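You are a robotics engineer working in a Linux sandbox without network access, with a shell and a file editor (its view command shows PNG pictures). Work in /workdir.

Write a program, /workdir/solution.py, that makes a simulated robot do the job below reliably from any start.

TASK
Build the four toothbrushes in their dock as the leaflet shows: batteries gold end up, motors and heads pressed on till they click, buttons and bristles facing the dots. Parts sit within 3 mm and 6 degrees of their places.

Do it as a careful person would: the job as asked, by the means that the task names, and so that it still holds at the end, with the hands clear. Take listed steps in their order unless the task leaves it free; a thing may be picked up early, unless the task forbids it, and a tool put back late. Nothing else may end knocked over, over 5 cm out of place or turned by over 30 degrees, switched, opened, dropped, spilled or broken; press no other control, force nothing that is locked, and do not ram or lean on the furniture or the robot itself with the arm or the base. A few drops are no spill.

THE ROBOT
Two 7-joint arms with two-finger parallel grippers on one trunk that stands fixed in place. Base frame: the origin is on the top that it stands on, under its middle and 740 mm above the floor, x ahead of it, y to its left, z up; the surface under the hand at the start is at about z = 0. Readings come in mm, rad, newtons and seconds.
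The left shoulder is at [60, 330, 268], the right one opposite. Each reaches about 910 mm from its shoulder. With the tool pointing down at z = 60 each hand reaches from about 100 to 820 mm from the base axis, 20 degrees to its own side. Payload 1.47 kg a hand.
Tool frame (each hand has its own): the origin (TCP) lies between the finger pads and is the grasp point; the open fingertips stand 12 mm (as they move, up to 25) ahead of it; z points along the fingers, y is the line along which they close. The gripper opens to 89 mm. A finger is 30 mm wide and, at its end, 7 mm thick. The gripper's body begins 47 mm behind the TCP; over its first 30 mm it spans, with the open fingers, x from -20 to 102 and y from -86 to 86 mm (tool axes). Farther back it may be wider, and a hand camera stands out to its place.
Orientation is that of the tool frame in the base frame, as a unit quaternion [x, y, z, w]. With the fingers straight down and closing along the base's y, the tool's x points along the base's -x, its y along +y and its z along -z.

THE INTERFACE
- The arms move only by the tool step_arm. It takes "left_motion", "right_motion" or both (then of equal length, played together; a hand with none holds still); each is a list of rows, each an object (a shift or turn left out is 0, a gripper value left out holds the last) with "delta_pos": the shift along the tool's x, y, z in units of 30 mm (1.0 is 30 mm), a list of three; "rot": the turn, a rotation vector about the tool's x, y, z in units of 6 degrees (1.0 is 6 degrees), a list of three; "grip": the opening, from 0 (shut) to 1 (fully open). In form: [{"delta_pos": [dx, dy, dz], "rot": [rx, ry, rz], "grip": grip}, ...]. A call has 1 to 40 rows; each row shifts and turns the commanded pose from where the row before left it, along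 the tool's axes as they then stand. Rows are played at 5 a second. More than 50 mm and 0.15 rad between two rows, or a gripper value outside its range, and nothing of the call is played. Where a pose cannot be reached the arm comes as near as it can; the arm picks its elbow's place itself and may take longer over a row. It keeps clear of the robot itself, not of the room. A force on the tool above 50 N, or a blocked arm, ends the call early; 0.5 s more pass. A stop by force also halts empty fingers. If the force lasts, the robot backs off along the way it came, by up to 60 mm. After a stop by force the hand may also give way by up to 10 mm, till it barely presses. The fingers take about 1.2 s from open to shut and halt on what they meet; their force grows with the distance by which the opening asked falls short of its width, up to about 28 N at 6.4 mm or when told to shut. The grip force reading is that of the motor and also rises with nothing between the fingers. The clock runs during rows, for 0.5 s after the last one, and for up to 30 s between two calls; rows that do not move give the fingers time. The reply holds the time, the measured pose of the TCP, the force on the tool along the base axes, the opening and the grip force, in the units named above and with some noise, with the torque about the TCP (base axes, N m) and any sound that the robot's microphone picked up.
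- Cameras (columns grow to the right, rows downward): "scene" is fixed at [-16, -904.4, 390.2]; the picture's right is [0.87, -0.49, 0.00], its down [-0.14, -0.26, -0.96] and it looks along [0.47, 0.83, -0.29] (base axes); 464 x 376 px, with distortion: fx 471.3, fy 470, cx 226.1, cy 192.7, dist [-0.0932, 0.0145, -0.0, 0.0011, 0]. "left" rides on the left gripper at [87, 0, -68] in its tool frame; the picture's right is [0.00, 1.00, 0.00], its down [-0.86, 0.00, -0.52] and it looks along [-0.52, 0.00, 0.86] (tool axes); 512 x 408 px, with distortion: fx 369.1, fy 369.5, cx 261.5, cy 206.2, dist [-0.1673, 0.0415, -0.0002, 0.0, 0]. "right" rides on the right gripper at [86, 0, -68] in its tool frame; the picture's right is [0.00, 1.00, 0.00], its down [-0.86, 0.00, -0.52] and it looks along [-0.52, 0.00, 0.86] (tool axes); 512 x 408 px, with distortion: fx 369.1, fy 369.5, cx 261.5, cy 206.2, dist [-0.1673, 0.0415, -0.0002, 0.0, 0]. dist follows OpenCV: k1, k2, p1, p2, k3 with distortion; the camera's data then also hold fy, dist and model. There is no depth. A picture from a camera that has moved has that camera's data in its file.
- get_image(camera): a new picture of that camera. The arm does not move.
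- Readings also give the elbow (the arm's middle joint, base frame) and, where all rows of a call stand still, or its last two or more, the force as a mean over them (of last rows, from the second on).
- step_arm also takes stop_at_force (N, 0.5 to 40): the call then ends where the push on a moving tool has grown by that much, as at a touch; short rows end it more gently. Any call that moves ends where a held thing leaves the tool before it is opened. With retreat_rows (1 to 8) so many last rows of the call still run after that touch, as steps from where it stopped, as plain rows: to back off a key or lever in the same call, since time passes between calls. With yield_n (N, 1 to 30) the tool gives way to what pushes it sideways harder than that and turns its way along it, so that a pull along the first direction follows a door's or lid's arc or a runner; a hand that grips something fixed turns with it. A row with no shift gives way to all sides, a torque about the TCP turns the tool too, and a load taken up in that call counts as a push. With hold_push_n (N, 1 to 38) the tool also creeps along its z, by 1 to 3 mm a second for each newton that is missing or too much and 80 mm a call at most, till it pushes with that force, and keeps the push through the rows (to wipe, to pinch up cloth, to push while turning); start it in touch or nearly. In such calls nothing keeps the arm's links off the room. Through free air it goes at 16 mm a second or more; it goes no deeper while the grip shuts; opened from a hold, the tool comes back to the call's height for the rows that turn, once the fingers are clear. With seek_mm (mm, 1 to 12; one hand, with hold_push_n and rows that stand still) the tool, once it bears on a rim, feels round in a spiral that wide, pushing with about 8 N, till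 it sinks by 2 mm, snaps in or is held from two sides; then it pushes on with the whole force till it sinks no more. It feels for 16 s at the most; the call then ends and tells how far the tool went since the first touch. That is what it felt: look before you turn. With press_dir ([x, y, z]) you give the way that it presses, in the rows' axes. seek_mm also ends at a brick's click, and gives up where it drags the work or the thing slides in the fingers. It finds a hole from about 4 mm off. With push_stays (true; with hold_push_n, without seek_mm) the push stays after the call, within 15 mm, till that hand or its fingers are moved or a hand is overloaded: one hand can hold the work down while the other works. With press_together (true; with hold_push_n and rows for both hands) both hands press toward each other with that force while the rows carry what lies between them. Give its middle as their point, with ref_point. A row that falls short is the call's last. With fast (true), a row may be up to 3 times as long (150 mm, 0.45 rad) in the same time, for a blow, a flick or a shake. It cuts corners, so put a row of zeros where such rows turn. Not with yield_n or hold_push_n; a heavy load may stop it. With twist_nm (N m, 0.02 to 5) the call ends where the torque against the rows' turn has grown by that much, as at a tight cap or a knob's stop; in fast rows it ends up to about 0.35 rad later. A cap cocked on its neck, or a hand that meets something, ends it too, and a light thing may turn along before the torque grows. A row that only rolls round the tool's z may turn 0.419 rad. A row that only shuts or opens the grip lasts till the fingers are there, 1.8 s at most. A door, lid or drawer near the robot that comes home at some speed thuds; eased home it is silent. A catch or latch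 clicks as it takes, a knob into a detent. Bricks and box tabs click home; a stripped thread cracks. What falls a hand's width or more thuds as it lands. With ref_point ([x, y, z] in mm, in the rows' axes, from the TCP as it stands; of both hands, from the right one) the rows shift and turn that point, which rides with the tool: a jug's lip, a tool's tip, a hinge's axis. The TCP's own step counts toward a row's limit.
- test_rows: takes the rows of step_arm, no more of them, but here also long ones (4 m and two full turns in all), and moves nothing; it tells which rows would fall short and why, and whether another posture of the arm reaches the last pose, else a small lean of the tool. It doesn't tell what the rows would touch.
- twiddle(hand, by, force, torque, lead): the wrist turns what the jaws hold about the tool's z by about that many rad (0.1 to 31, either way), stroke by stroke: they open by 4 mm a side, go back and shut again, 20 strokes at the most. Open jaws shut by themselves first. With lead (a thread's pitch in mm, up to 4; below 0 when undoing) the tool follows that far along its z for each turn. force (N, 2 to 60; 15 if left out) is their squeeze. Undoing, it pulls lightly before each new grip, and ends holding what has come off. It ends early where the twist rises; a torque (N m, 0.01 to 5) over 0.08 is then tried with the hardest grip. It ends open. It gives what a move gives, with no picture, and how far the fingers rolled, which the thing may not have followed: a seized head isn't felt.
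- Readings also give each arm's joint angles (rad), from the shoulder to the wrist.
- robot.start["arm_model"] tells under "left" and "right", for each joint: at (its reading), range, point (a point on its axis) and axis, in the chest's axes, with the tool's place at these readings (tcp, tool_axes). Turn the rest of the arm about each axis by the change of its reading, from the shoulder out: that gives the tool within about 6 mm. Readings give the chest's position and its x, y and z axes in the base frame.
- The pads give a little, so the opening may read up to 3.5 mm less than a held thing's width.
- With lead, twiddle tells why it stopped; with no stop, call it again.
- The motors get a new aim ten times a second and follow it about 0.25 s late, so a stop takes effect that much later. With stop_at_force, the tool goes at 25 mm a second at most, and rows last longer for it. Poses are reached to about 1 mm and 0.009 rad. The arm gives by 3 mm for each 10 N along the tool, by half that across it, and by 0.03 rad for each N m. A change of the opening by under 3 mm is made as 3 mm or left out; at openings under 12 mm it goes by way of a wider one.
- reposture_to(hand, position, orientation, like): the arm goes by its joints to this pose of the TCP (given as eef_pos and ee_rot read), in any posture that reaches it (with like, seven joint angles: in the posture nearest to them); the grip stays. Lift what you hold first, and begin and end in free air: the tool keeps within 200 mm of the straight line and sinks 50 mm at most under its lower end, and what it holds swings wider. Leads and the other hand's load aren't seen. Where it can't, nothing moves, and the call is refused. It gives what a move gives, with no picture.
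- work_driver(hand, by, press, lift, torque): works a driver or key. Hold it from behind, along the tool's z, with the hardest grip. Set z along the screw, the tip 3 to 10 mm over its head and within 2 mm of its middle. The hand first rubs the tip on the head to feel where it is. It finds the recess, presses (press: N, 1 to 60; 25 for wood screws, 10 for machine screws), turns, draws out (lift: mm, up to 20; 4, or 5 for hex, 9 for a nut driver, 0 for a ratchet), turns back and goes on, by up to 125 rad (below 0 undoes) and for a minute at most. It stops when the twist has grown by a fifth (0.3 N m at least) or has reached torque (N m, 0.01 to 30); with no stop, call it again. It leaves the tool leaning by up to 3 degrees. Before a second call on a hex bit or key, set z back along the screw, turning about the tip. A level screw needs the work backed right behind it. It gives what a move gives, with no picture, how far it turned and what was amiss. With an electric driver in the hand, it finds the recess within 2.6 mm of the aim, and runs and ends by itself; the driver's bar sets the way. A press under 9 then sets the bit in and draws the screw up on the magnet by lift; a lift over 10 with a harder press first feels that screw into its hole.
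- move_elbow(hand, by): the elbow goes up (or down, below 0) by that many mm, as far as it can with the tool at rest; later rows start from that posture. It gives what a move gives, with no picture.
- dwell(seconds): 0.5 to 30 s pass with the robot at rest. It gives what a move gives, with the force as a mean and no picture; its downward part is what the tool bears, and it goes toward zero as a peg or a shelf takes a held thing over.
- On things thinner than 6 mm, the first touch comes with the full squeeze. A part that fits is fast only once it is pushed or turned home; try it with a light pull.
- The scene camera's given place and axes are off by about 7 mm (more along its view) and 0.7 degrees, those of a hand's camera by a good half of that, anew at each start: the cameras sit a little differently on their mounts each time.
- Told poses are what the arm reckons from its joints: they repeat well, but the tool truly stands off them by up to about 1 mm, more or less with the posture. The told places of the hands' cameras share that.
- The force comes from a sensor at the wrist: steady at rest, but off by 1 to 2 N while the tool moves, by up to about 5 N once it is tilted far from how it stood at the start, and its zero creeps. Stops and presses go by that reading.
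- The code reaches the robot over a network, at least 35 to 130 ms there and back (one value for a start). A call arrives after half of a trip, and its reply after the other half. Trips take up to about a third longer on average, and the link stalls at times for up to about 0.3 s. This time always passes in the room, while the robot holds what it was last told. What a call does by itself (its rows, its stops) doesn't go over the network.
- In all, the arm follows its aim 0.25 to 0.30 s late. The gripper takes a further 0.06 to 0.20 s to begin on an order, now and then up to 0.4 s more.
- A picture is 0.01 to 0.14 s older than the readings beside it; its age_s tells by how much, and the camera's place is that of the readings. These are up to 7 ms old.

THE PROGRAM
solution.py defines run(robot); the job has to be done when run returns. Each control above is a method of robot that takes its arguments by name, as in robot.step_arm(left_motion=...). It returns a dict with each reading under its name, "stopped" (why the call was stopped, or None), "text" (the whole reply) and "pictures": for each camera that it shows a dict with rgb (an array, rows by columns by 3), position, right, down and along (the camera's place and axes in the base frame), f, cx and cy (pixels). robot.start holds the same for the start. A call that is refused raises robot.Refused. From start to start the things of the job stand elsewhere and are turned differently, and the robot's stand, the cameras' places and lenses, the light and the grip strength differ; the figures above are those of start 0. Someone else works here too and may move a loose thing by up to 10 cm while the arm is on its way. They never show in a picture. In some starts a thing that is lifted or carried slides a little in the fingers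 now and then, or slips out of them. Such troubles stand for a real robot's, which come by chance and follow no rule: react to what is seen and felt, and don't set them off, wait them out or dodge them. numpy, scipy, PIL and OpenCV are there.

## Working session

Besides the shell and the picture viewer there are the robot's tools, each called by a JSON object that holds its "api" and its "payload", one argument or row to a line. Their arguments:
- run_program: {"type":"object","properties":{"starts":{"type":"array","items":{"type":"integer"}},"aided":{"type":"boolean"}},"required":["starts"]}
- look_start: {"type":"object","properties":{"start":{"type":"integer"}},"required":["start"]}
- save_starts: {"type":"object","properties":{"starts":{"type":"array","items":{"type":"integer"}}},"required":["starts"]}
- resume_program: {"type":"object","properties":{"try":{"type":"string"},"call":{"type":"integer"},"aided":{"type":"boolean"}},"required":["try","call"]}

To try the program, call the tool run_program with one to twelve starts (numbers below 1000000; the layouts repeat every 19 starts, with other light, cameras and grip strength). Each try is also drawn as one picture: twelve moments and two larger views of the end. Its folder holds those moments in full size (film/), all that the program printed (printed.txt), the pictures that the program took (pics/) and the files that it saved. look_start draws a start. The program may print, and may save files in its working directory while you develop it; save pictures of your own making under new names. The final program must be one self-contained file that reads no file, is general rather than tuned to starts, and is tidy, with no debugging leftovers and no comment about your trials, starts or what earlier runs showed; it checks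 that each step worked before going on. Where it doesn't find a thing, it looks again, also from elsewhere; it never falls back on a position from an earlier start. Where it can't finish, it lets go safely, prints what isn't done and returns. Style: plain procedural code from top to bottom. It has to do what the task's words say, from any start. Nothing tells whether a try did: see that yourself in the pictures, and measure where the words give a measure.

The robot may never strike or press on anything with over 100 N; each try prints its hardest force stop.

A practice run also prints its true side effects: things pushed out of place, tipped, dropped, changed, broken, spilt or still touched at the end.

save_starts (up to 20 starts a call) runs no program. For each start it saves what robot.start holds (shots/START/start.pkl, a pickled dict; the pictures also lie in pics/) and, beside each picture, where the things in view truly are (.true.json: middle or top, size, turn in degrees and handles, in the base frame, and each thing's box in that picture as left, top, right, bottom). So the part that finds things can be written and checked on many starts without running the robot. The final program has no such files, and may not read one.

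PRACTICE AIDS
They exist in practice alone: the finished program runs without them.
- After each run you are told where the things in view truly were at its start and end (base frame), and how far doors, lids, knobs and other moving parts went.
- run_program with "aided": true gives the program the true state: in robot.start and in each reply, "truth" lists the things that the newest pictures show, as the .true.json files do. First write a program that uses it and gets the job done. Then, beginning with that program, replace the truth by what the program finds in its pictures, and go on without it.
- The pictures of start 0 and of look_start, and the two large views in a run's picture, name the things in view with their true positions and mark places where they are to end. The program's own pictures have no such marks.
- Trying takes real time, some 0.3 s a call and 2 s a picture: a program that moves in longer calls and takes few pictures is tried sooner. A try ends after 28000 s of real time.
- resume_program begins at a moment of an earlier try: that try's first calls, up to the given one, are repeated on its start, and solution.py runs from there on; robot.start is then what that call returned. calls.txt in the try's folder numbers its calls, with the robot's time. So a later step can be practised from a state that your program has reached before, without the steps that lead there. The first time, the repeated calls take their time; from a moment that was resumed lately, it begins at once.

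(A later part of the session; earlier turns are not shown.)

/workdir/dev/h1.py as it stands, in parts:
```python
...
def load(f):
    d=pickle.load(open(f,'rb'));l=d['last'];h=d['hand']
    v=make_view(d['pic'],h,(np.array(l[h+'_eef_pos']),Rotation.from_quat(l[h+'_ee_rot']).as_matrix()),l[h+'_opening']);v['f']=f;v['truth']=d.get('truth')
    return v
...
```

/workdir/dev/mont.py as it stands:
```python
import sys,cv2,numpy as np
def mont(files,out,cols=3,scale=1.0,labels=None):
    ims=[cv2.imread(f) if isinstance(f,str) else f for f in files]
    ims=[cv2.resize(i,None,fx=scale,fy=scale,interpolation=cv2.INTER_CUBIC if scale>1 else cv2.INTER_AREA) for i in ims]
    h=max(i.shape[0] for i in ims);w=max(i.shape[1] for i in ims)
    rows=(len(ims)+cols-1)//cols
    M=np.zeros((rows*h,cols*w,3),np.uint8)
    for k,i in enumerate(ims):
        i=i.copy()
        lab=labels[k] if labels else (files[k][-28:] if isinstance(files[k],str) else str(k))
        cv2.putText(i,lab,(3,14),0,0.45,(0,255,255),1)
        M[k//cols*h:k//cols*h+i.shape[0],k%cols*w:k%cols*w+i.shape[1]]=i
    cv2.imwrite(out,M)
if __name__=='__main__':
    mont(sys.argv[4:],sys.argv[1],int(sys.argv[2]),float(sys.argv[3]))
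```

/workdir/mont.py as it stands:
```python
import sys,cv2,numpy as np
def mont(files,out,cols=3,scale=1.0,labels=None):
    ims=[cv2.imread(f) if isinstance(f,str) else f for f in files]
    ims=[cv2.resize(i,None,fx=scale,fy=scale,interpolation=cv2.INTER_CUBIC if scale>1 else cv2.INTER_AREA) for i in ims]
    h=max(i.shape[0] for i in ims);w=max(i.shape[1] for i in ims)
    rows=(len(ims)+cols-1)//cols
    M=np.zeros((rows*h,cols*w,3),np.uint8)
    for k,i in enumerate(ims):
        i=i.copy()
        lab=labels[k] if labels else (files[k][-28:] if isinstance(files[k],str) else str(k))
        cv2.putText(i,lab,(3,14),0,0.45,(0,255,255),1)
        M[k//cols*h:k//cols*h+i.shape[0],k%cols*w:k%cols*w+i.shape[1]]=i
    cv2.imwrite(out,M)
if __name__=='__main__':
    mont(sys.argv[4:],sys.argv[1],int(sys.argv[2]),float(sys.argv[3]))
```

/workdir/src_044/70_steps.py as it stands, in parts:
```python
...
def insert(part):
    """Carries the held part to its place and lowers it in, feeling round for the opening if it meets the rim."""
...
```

View /workdir/v/a.png

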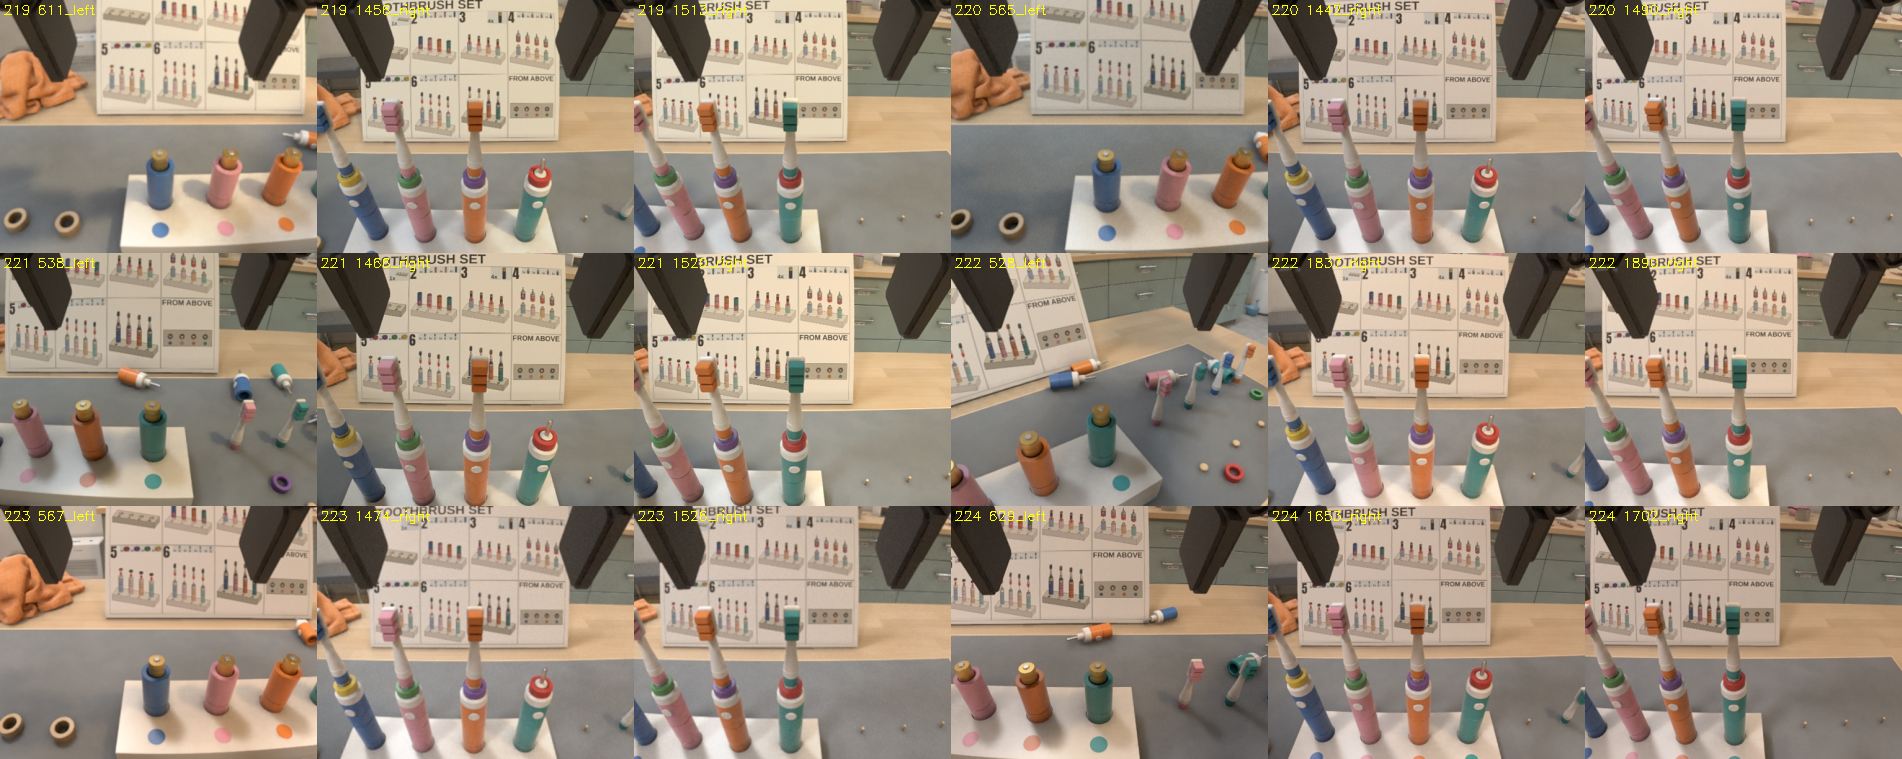

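```bash
cd /workdir; python3 - <<'E'
import glob,json,os,sys,cv2,numpy as np
sys.path.insert(0,'dev')
from mont import mont
F=sorted(glob.glob('runs/044_start222/pics/*.json'),key=lambda f:int(os.path.basename(f).split('_')[0]))
J=[json.load(open(f)) for f in F]
idx=[i for i in range(len(F)-4) if all(np.linalg.norm(np.array(J[i+k]['position'])-J[i]['position'])<12 for k in range(4))]
print(idx,[os.path.basename(F[i]) for i in idx])
i=idx[0] if len(idx)<4 else idx[-3]
sel=list(range(idx[0]-4,idx[0]+2))+list(range(idx[-1]+2,idx[-1]+8))
for k in sel:print(os.path.basename(F[k]),J[k]['position'],J[k]['along'])
mont([F[k][:-5]+'.png' for k in sel],'v/a.png',4,0.85)
E
```

```text
[92, 93, 94, 112, 113, 114, 129, 162, 163, 164, 165, 166, 170, 171, 172, 173, 174, 175, 176, 177, 178, 179, 180, 181, 182, 183, 184, 185, 186, 187] ['637_right.json', '647_right.json', '658_right.json', '811_right.json', '817_right.json', '823_right.json', '980_right.json', '1274_left.json', '1278_left.json', '1283_left.json', '1288_left.json', '1293_left.json', '1314_left.json', '1319_left.json', '1324_left.json', '1329_left.json', '1334_left.json', '1339_left.json', '1344_left.json', '1349_left.json', '1354_left.json', '1359_left.json', '1364_left.json', '1369_left.json', '1374_left.json', '1379_left.json', '1384_left.json', '1389_left.json', '1394_left.json', '1399_left.json']
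577_right.json [206.0, -40.7, 141.2] [0.9946, -0.0006, -0.1035]
582_right.json [205.0, -40.2, 126.2] [0.9951, -0.0008, -0.0986]
599_right.json [206.0, -40.2, 125.4] [0.9955, -0.0042, -0.0944]
622_right.json [190.3, -40.4, 252.2] [0.8208, -0.0005, -0.5711]
637_right.json [244.2, -38.9, 219.1] [0.517, 0.0056, -0.856]
647_right.json [243.8, -40.0, 220.4] [0.5136, 0.0035, -0.8581]
1409_left.json [224.4, -131.3, 183.7] [0.9185, -0.2512, -0.3052]
1415_left.json [221.1, -128.3, 183.2] [0.9186, -0.251, -0.3052]
1420_left.json [223.9, -129.5, 228.3] [0.9186, -0.251, -0.3051]
1463_left.json [291.2, 148.2, 190.6] [0.6851, 0.0043, -0.7284]
1466_left.json [453.7, 243.3, 191.8] [-0.3431, -0.5912, -0.7299]
1469_left.json [454.3, 55.4, 191.1] [-0.3471, 0.5912, -0.728]
```

View /workdir/v/a.png

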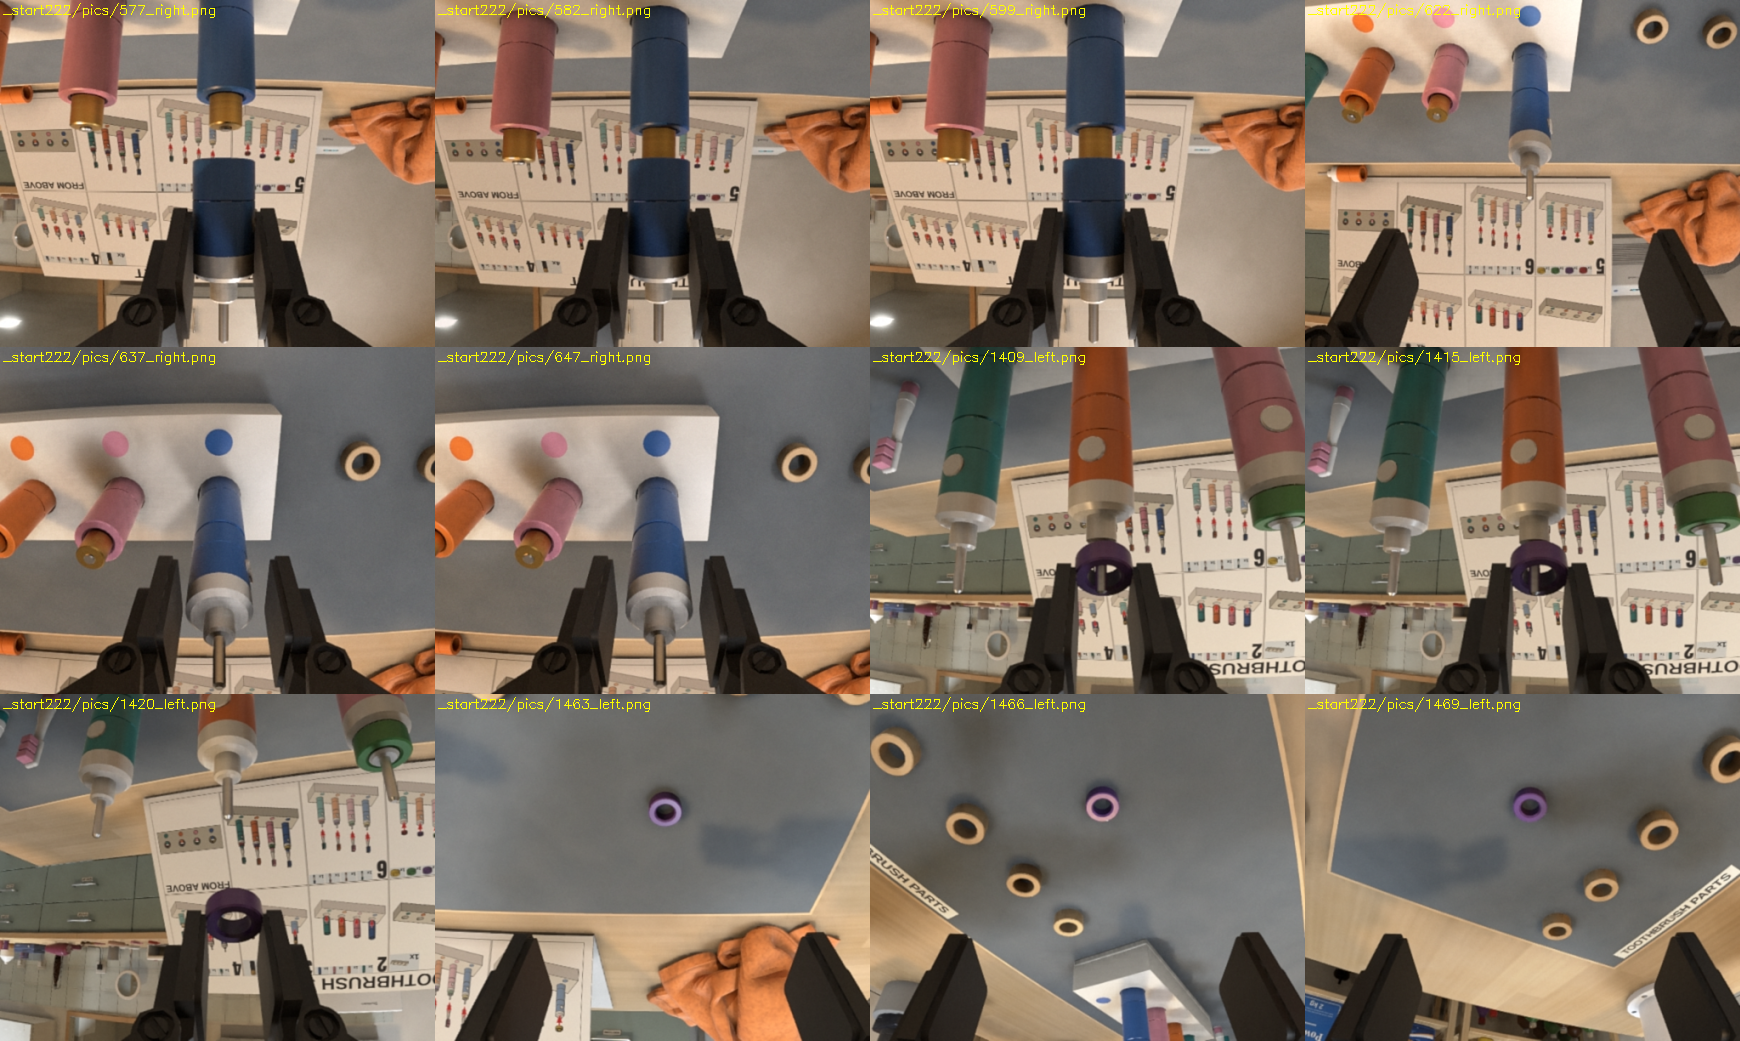

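```bash
cd /workdir && cmp solution.py final_044.py && echo same && wc -l solution.py && ls runs | tail -12 && free -m
```

```text
same
1857 solution.py
043_start204
043_start205
043_start206
043_start207
043_start208
043_start209
044_start219
044_start220
044_start221
044_start222
044_start223
044_start224
               total        used        free      shared  buff/cache   available
Mem:            3984         386        3478          13         375        3598
Swap:              0           0           0
```

{"api": "run_program", "payload": {
  "starts": [225,226,227,228,229,230]
}}

```text
start 225: the program ran to its end; ended at 2312 s after 1668 calls; force stops 0; side effects: none; picture: runs/045_start225/film.png
truly, at the start (base frame, mm): blue brush handle middle [326.0, 177.0, 51.0], turned 64.0 degrees; toothbrush battery middle [182.0, 203.0, 25.0], turned 157.0 degrees; yellow name ring middle [197.0, -308.0, 10.0], turned -76.0 degrees; pink brush handle middle [494.0, 103.0, 51.0], turned -154.0 degrees; toothbrush battery middle [225.0, 241.0, 37.0], turned -67.0 degrees; green name ring middle [264.0, -388.0, 17.0], turned -112.0 degrees; orange brush handle middle [509.0, 411.0, 51.0], turned -175.0 degrees; toothbrush battery middle [274.0, 219.0, 37.0], turned -150.0 degrees; teal brush handle middle [381.0, 365.0, 51.0], turned 71.0 degrees; toothbrush battery middle [317.0, 396.0, 37.0], turned -90.0 degrees; red name ring middle [245.0, -196.0, 17.0], turned -126.0 degrees; blue brush motor middle [534.0, -236.0, 12.0], turned -4.0 degrees; blue brush head middle [360.0, -294.0, 50.0], turned -90.0 degrees; pink brush motor middle [453.0, -304.0, 25.0], turned -112.0 degrees; pink brush head middle [360.0, -170.0, 50.0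], turned -90.0 degrees; orange brush motor middle [466.0, -94.0, 25.0], turned 29.0 degrees
truly, at the end (base frame, mm): blue brush handle middle [330.0, 111.0, 59.0], turned 67.0 degrees; pink brush handle middle [330.0, 51.0, 59.0], turned -155.0 degrees; toothbrush battery middle [330.0, 50.0, 87.0], turned -68.0 degrees; green name ring middle [331.0, 50.0, 149.0], turned -111.0 degrees; orange brush handle middle [330.0, -10.0, 59.0], turned -177.0 degrees; toothbrush battery middle [331.0, -69.0, 87.0], turned -145.0 degrees; purple name ring middle [330.0, -10.0, 149.0], turned 114.0 degrees; teal brush handle middle [330.0, -69.0, 59.0], turned 73.0 degrees; toothbrush battery middle [330.0, -10.0, 87.0], turned -87.0 degrees; red name ring middle [330.0, -69.0, 149.0], turned -128.0 degrees; blue brush motor middle [330.0, 111.0, 135.0], turned -89.0 degrees; blue brush head middle [328.0, 111.0, 192.0], turned -91.0 degrees; pink brush motor middle [330.0, 51.0, 135.0], turned -91.0 degrees; pink brush head middle [328.0, 51.0, 192.0], turned -91.0 degrees; orange brush motor middle [330.0, -10.0, 135.0], turned -90.0 degrees; orange brush head middle [327.0, -10.0, 192.0], turned -90.0 degrees
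Setback: the gold battery is not where it was
Setback: the yellow ring could not be set down for a better grip
Setback: the fingers missed the yellow ring
All four toothbrushes are built.

start 226: the program ran to its end; ended at 1919 s after 1463 calls; force stops 0; side effects: none; picture: runs/045_start226/film.png
truly, at the start (base frame, mm): blue brush handle middle [371.0, 229.0, 51.0], turned 141.0 degrees; toothbrush battery middle [175.0, -97.0, 7.0], turned 90.0 degrees; pink brush handle middle [495.0, 118.0, 51.0], turned 60.0 degrees; toothbrush battery middle [298.0, 160.0, 37.0], turned 143.0 degrees; orange brush handle middle [500.0, 227.0, 51.0], turned 141.0 degrees; toothbrush battery middle [317.0, 284.0, 37.0], turned -90.0 degrees; teal brush handle middle [435.0, 378.0, 51.0], turned 128.0 degrees; toothbrush battery middle [245.0, 185.0, 37.0], turned 96.0 degrees; red name ring middle [249.0, -103.0, 17.0], turned 144.0 degrees; blue brush motor middle [459.0, -157.0, 24.0], turned 87.0 degrees; blue brush head middle [360.0, -344.0, 50.0], turned -90.0 degrees; pink brush motor middle [408.0, -437.0, 24.0], turned 28.0 degrees; pink brush head middle [360.0, -220.0, 50.0], turned -90.0 degrees; orange brush motor middle [470.0, -93.0, 24.0], turned 101.0 degrees; orange brush head middle [360.0, -406.0, 50.0], turned -90.0 degrees; teal brush motor middle [623.0, -424.0, 12.0], turned -20.0 degrees
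truly, at the end (base frame, mm): blue brush handle middle [330.0, 61.0, 59.0], turned 142.0 degrees; pink brush handle middle [330.0, 1.0, 59.0], turned 59.0 degrees; toothbrush battery middle [330.0, -59.0, 87.0], turned 148.0 degrees; orange brush handle middle [330.0, -59.0, 59.0], turned 142.0 degrees; toothbrush battery middle [330.0, -119.0, 87.0], turned -91.0 degrees; teal brush handle middle [330.0, -119.0, 59.0], turned 129.0 degrees; toothbrush battery middle [331.0, 0.0, 87.0], turned 102.0 degrees; blue brush motor middle [330.0, 61.0, 135.0], turned -89.0 degrees; blue brush head middle [327.0, 61.0, 192.0], turned -89.0 degrees; pink brush motor middle [330.0, 1.0, 135.0], turned -90.0 degrees; pink brush head middle [328.0, 1.0, 192.0], turned -90.0 degrees; orange brush motor middle [330.0, -59.0, 135.0], turned -88.0 degrees; orange brush head middle [328.0, -59.0, 192.0], turned -90.0 degrees; teal brush motor middle [330.0, -119.0, 135.0], turned -89.0 degrees; teal brush head middle [328.0, -120.0, 192.0], turned -90.0 degrees
All four toothbrushes are built.

start 227: the program ran to its end; ended at 2806 s after 1800 calls; force stops 0; side effects: none; picture: runs/045_start227/film.png
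truly, at the start (base frame, mm): blue brush handle middle [297.0, 353.0, 51.0], turned -24.0 degrees; toothbrush battery middle [247.0, 216.0, 37.0], turned -32.0 degrees; yellow name ring middle [259.0, -390.0, 17.0], turned -118.0 degrees; pink brush handle middle [377.0, 44.0, 51.0], turned -73.0 degrees; toothbrush battery middle [128.0, 206.0, 7.0], turned -89.0 degrees; green name ring middle [81.0, -256.0, 5.0], turned 146.0 degrees; orange brush handle middle [388.0, 492.0, 12.0], turned 176.0 degrees; toothbrush battery middle [126.0, 257.0, 7.0], turned 88.0 degrees; purple name ring middle [258.0, -222.0, 17.0], turned -94.0 degrees; teal brush handle middle [409.0, 250.0, 51.0], turned 104.0 degrees; toothbrush battery middle [267.0, 396.0, 37.0], turned -90.0 degrees; red name ring middle [42.0, -121.0, 5.0], turned -88.0 degrees; blue brush motor middle [495.0, -213.0, 13.0], turned 15.0 degrees; blue brush head middle [310.0, -294.0, 50.0], turned -90.0 degrees; pink brush motor middle [456.0, -361.0, 24.0], turned 168.0 degrees; pink brush head middle [310.0, -170.0, 50.0], turned -90.0 degrees
truly, at the end (base frame, mm): blue brush handle middle [280.0, 110.0, 59.0], turned -25.0 degrees; pink brush handle middle [280.0, 50.0, 59.0], turned -75.0 degrees; green name ring middle [79.0, -259.0, 5.0], turned 143.0 degrees; orange brush handle middle [280.0, -9.0, 59.0], turned 79.0 degrees; purple name ring middle [280.0, -9.0, 149.0], turned -93.0 degrees; teal brush handle middle [280.0, -69.0, 59.0], turned 103.0 degrees; toothbrush battery middle [281.0, -69.0, 87.0], turned -84.0 degrees; blue brush motor middle [280.0, 110.0, 135.0], turned -90.0 degrees; blue brush head middle [277.0, 110.0, 192.0], turned -90.0 degrees; pink brush motor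 middle [280.0, 50.0, 135.0], turned -91.0 degrees; pink brush head middle [310.0, -170.0, 50.0], turned -90.0 degrees; orange brush motor middle [280.0, -9.0, 135.0], turned -90.0 degrees; orange brush head middle [277.0, -9.0, 192.0], turned -90.0 degrees; teal brush motor middle [280.0, -69.0, 135.0], turned -90.0 degrees; teal brush head middle [278.0, -69.0, 192.0], turned -90.0 degrees
Setback: the fingers missed the green ring
Setback: there is no way to grip the green ring
Setback: there is no way to grip the green ring
Setback: there is no way to grip the green ring
Setback: there is no way to grip the green ring
Setback: there is no way to grip the green ring
Setback: there is no way to grip the green ring
Setback: there is no way to grip the green ring
Not done: green ring of brush 2, pink head of brush 2

start 228: the program ran to its end; ended at 1963 s after 1461 calls; force stops 0; side effects: none; picture: runs/045_start228/film.png
truly, at the start (base frame, mm): blue brush handle middle [473.0, 361.0, 51.0], turned 11.0 degrees; toothbrush battery middle [276.0, 158.0, 37.0], turned -45.0 degrees; yellow name ring middle [234.0, -310.0, 17.0], turned 173.0 degrees; pink brush handle middle [509.0, -49.0, 51.0], turned 148.0 degrees; toothbrush battery middle [313.0, 249.0, 37.0], turned -119.0 degrees; green name ring middle [305.0, -305.0, 17.0], turned 94.0 degrees; orange brush handle middle [368.0, 240.0, 51.0], turned 146.0 degrees; toothbrush battery middle [317.0, 284.0, 37.0], turned -90.0 degrees; purple name ring middle [211.0, -157.0, 17.0], turned 160.0 degrees; teal brush handle middle [353.0, 321.0, 51.0], turned -176.0 degrees; toothbrush battery middle [245.0, 164.0, 37.0], turned 81.0 degrees; red name ring middle [235.0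, -234.0, 17.0], turned 25.0 degrees; blue brush motor middle [483.0, -279.0, 25.0], turned 50.0 degrees; blue brush head middle [360.0, -344.0, 50.0], turned -90.0 degrees; pink brush motor middle [434.0, -418.0, 25.0], turned 159.0 degrees; pink brush head middle [360.0, -220.0, 50.0], turned -90.0 degrees
truly, at the end (base frame, mm): blue brush handle middle [330.0, 61.0, 59.0], turned 10.0 degrees; yellow name ring middle [330.0, 60.0, 149.0], turned 173.0 degrees; pink brush handle middle [329.0, 1.0, 59.0], turned 147.0 degrees; green name ring middle [329.0, 0.0, 149.0], turned 89.0 degrees; orange brush handle middle [331.0, -59.0, 59.0], turned 144.0 degrees; purple name ring middle [331.0, -59.0, 149.0], turned 90.0 degrees; teal brush handle middle [330.0, -120.0, 59.0], turned -178.0 degrees; red name ring middle [329.0, -120.0, 149.0], turned 102.0 degrees; blue brush motor middle [330.0, 61.0, 135.0], turned -89.0 degrees; blue brush head middle [328.0, 61.0, 192.0], turned -90.0 degrees; pink brush motor middle [329.0, 1.0, 135.0], turned -90.0 degrees; pink brush head middle [327.0, 0.0, 192.0], turned -89.0 degrees; orange brush motor middle [331.0, -59.0, 135.0], turned -89.0 degrees; orange brush head middle [328.0, -59.0, 192.0], turned -89.0 degrees; teal brush motor middle [330.0, -120.0, 135.0], turned -90.0 degrees; teal brush head middle [328.0, -120.0, 192.0], turned -90.0 degrees
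Setback: the red ring cannot be brought to its place
All four toothbrushes are built.

start 229: the program ran to its end; ended at 2001 s after 1516 calls; force stops 0; side effects: none; picture: runs/045_start229/film.png
truly, at the start (base frame, mm): blue brush handle middle [368.0, 361.0, 51.0], turned -169.0 degrees; toothbrush battery middle [317.0, 260.0, 37.0], turned -90.0 degrees; pink brush handle middle [550.0, 102.0, 35.0], turned -64.0 degrees; toothbrush battery middle [264.0, 259.0, 37.0], turned -121.0 degrees; orange brush handle middle [494.0, 399.0, 51.0], turned -174.0 degrees; toothbrush battery middle [305.0, 417.0, 37.0], turned 103.0 degrees; purple name ring middle [223.0, -144.0, 17.0], turned 101.0 degrees; teal brush handle middle [344.0, 303.0, 51.0], turned -40.0 degrees; toothbrush battery middle [311.0, 497.0, 25.0], turned -165.0 degrees; red name ring middle [242.0, -30.0, 17.0], turned 103.0 degrees; blue brush motor middle [513.0, -90.0, 24.0], turned -166.0 degrees; blue brush head middle [360.0, -244.0, 50.0], turned -90.0 degrees; pink brush motor middle [393.0, -311.0, 24.0], turned 136.0 degrees; pink brush head middle [360.0, -120.0, 50.0], turned -90.0 degrees; orange brush motor middle [454.0, -50.0, 24.0], turned 97.0 degrees; orange brush head middle [360.0, -306.0, 50.0], turned -90.0 degrees
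truly, at the end (base frame, mm): blue brush handle middle [330.0, 161.0, 59.0], turned 176.0 degrees; toothbrush battery middle [329.0, 101.0, 87.0], turned -90.0 degrees; yellow name ring middle [330.0, 161.0, 149.0], turned -176.0 degrees; pink brush handle middle [330.0, 101.0, 59.0], turned -56.0 degrees; toothbrush battery middle [329.0, 41.0, 87.0], turned -125.0 degrees; green name ring middle [330.0, 101.0, 149.0], turned -138.0 degrees; orange brush handle middle [330.0, 41.0, 59.0], turned -171.0 degrees; toothbrush battery middle [330.0, -19.0, 87.0], turned 99.0 degrees; purple name ring middle [330.0, 41.0, 149.0], turned 99.0 degrees; teal brush handle middle [330.0, -19.0, 59.0], turned -39.0 degrees; red name ring middle [330.0, -20.0, 149.0], turned 103.0 degrees; blue brush motor middle [330.0, 161.0, 135.0], turned -90.0 degrees; blue brush head middle [328.0, 160.0, 192.0], turned -88.0 degrees; pink brush motor middle [330.0, 101.0, 135.0], turned -90.0 degrees; pink brush head middle [328.0, 101.0, 192.0], turned -88.0 degrees; orange brush motor middle [330.0, 41.0, 135.0], turned -88.0 degrees
All four toothbrushes are built.

start 230: the program ran to its end; ended at 1870 s after 1417 calls; force stops 0; side effects: none; picture: runs/045_start230/film.png
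truly, at the start (base frame, mm): blue brush handle middle [404.0, 281.0, 51.0], turned 5.0 degrees; yellow name ring middle [272.0, -470.0, 17.0], turned 178.0 degrees; pink brush handle middle [405.0, -1.0, 51.0], turned 85.0 degrees; toothbrush battery middle [259.0, 136.0, 37.0], turned -107.0 degrees; green name ring middle [191.0, -370.0, 17.0], turned 95.0 degrees; orange brush handle middle [320.0, 186.0, 51.0], turned 114.0 degrees; purple name ring middle [197.0, -222.0, 17.0], turned 86.0 degrees; teal brush handle middle [343.0, 262.0, 51.0], turned -60.0 degrees; red name ring middle [186.0, -171.0, 17.0], turned -20.0 degrees; blue brush motor middle [439.0, -283.0, 24.0], turned 130.0 degrees; blue brush head middle [310.0, -394.0, 50.0], turned -90.0 degrees; pink brush motor middle [420.0, -577.0, 13.0], turned 61.0 degrees; pink brush head middle [310.0, -270.0, 50.0], turned -90.0 degrees; orange brush motor middle [455.0, -200.0, 24.0], turned 179.0 degrees; orange brush head middle [310.0, -456.0, 50.0], turned -90.0 degrees; teal brush motor middle [366.0, -515.0, 16.0], turned -133.0 degrees
truly, at the end (base frame, mm): blue brush handle middle [280.0, 10.0, 59.0], turned 4.0 degrees; toothbrush battery middle [281.0, -49.0, 87.0], turned -135.0 degrees; yellow name ring middle [280.0, 11.0, 149.0], turned 177.0 degrees; pink brush handle middle [280.0, -49.0, 59.0], turned 84.0 degrees; toothbrush battery middle [280.0, -110.0, 87.0], turned -93.0 degrees; green name ring middle [280.0, -49.0, 149.0], turned -9.0 degrees; orange brush handle middle [281.0, -109.0, 59.0], turned 113.0 degrees; toothbrush battery middle [280.0, -170.0, 87.0], turned -9.0 degrees; purple name ring middle [281.0, -110.0, 149.0], turned 27.0 degrees; teal brush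 handle middle [280.0, -170.0, 59.0], turned -60.0 degrees; red name ring middle [280.0, -170.0, 149.0], turned 25.0 degrees; blue brush motor middle [280.0, 10.0, 135.0], turned -89.0 degrees; blue brush head middle [278.0, 10.0, 192.0], turned -91.0 degrees; pink brush motor middle [280.0, -49.0, 135.0], turned -89.0 degrees; pink brush head middle [278.0, -49.0, 192.0], turned -91.0 degrees; orange brush motor middle [281.0, -109.0, 135.0], turned -89.0 degrees
All four toothbrushes are built.
```

```bash
cd /workdir && ls runs/045_start227 && cat runs/045_start227/printed.txt && ls runs/045_start227/pics | wc -l && head -5 runs/045_start227/calls.txt
```

```text
calls.txt
film
film.png
pics
printed.txt
solution.py
Setback: the fingers missed the green ring
Setback: there is no way to grip the green ring
Setback: there is no way to grip the green ring
Setback: there is no way to grip the green ring
Setback: there is no way to grip the green ring
Setback: there is no way to grip the green ring
Setback: there is no way to grip the green ring
Setback: there is no way to grip the green ring
Not done: green ring of brush 2, pink head of brush 2
480
1 2.0 s reposture_to
2 4.5 s reposture_to
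3 6.1 s reposture_to
4 7.2 s dwell
5 7.3 s get_image
```

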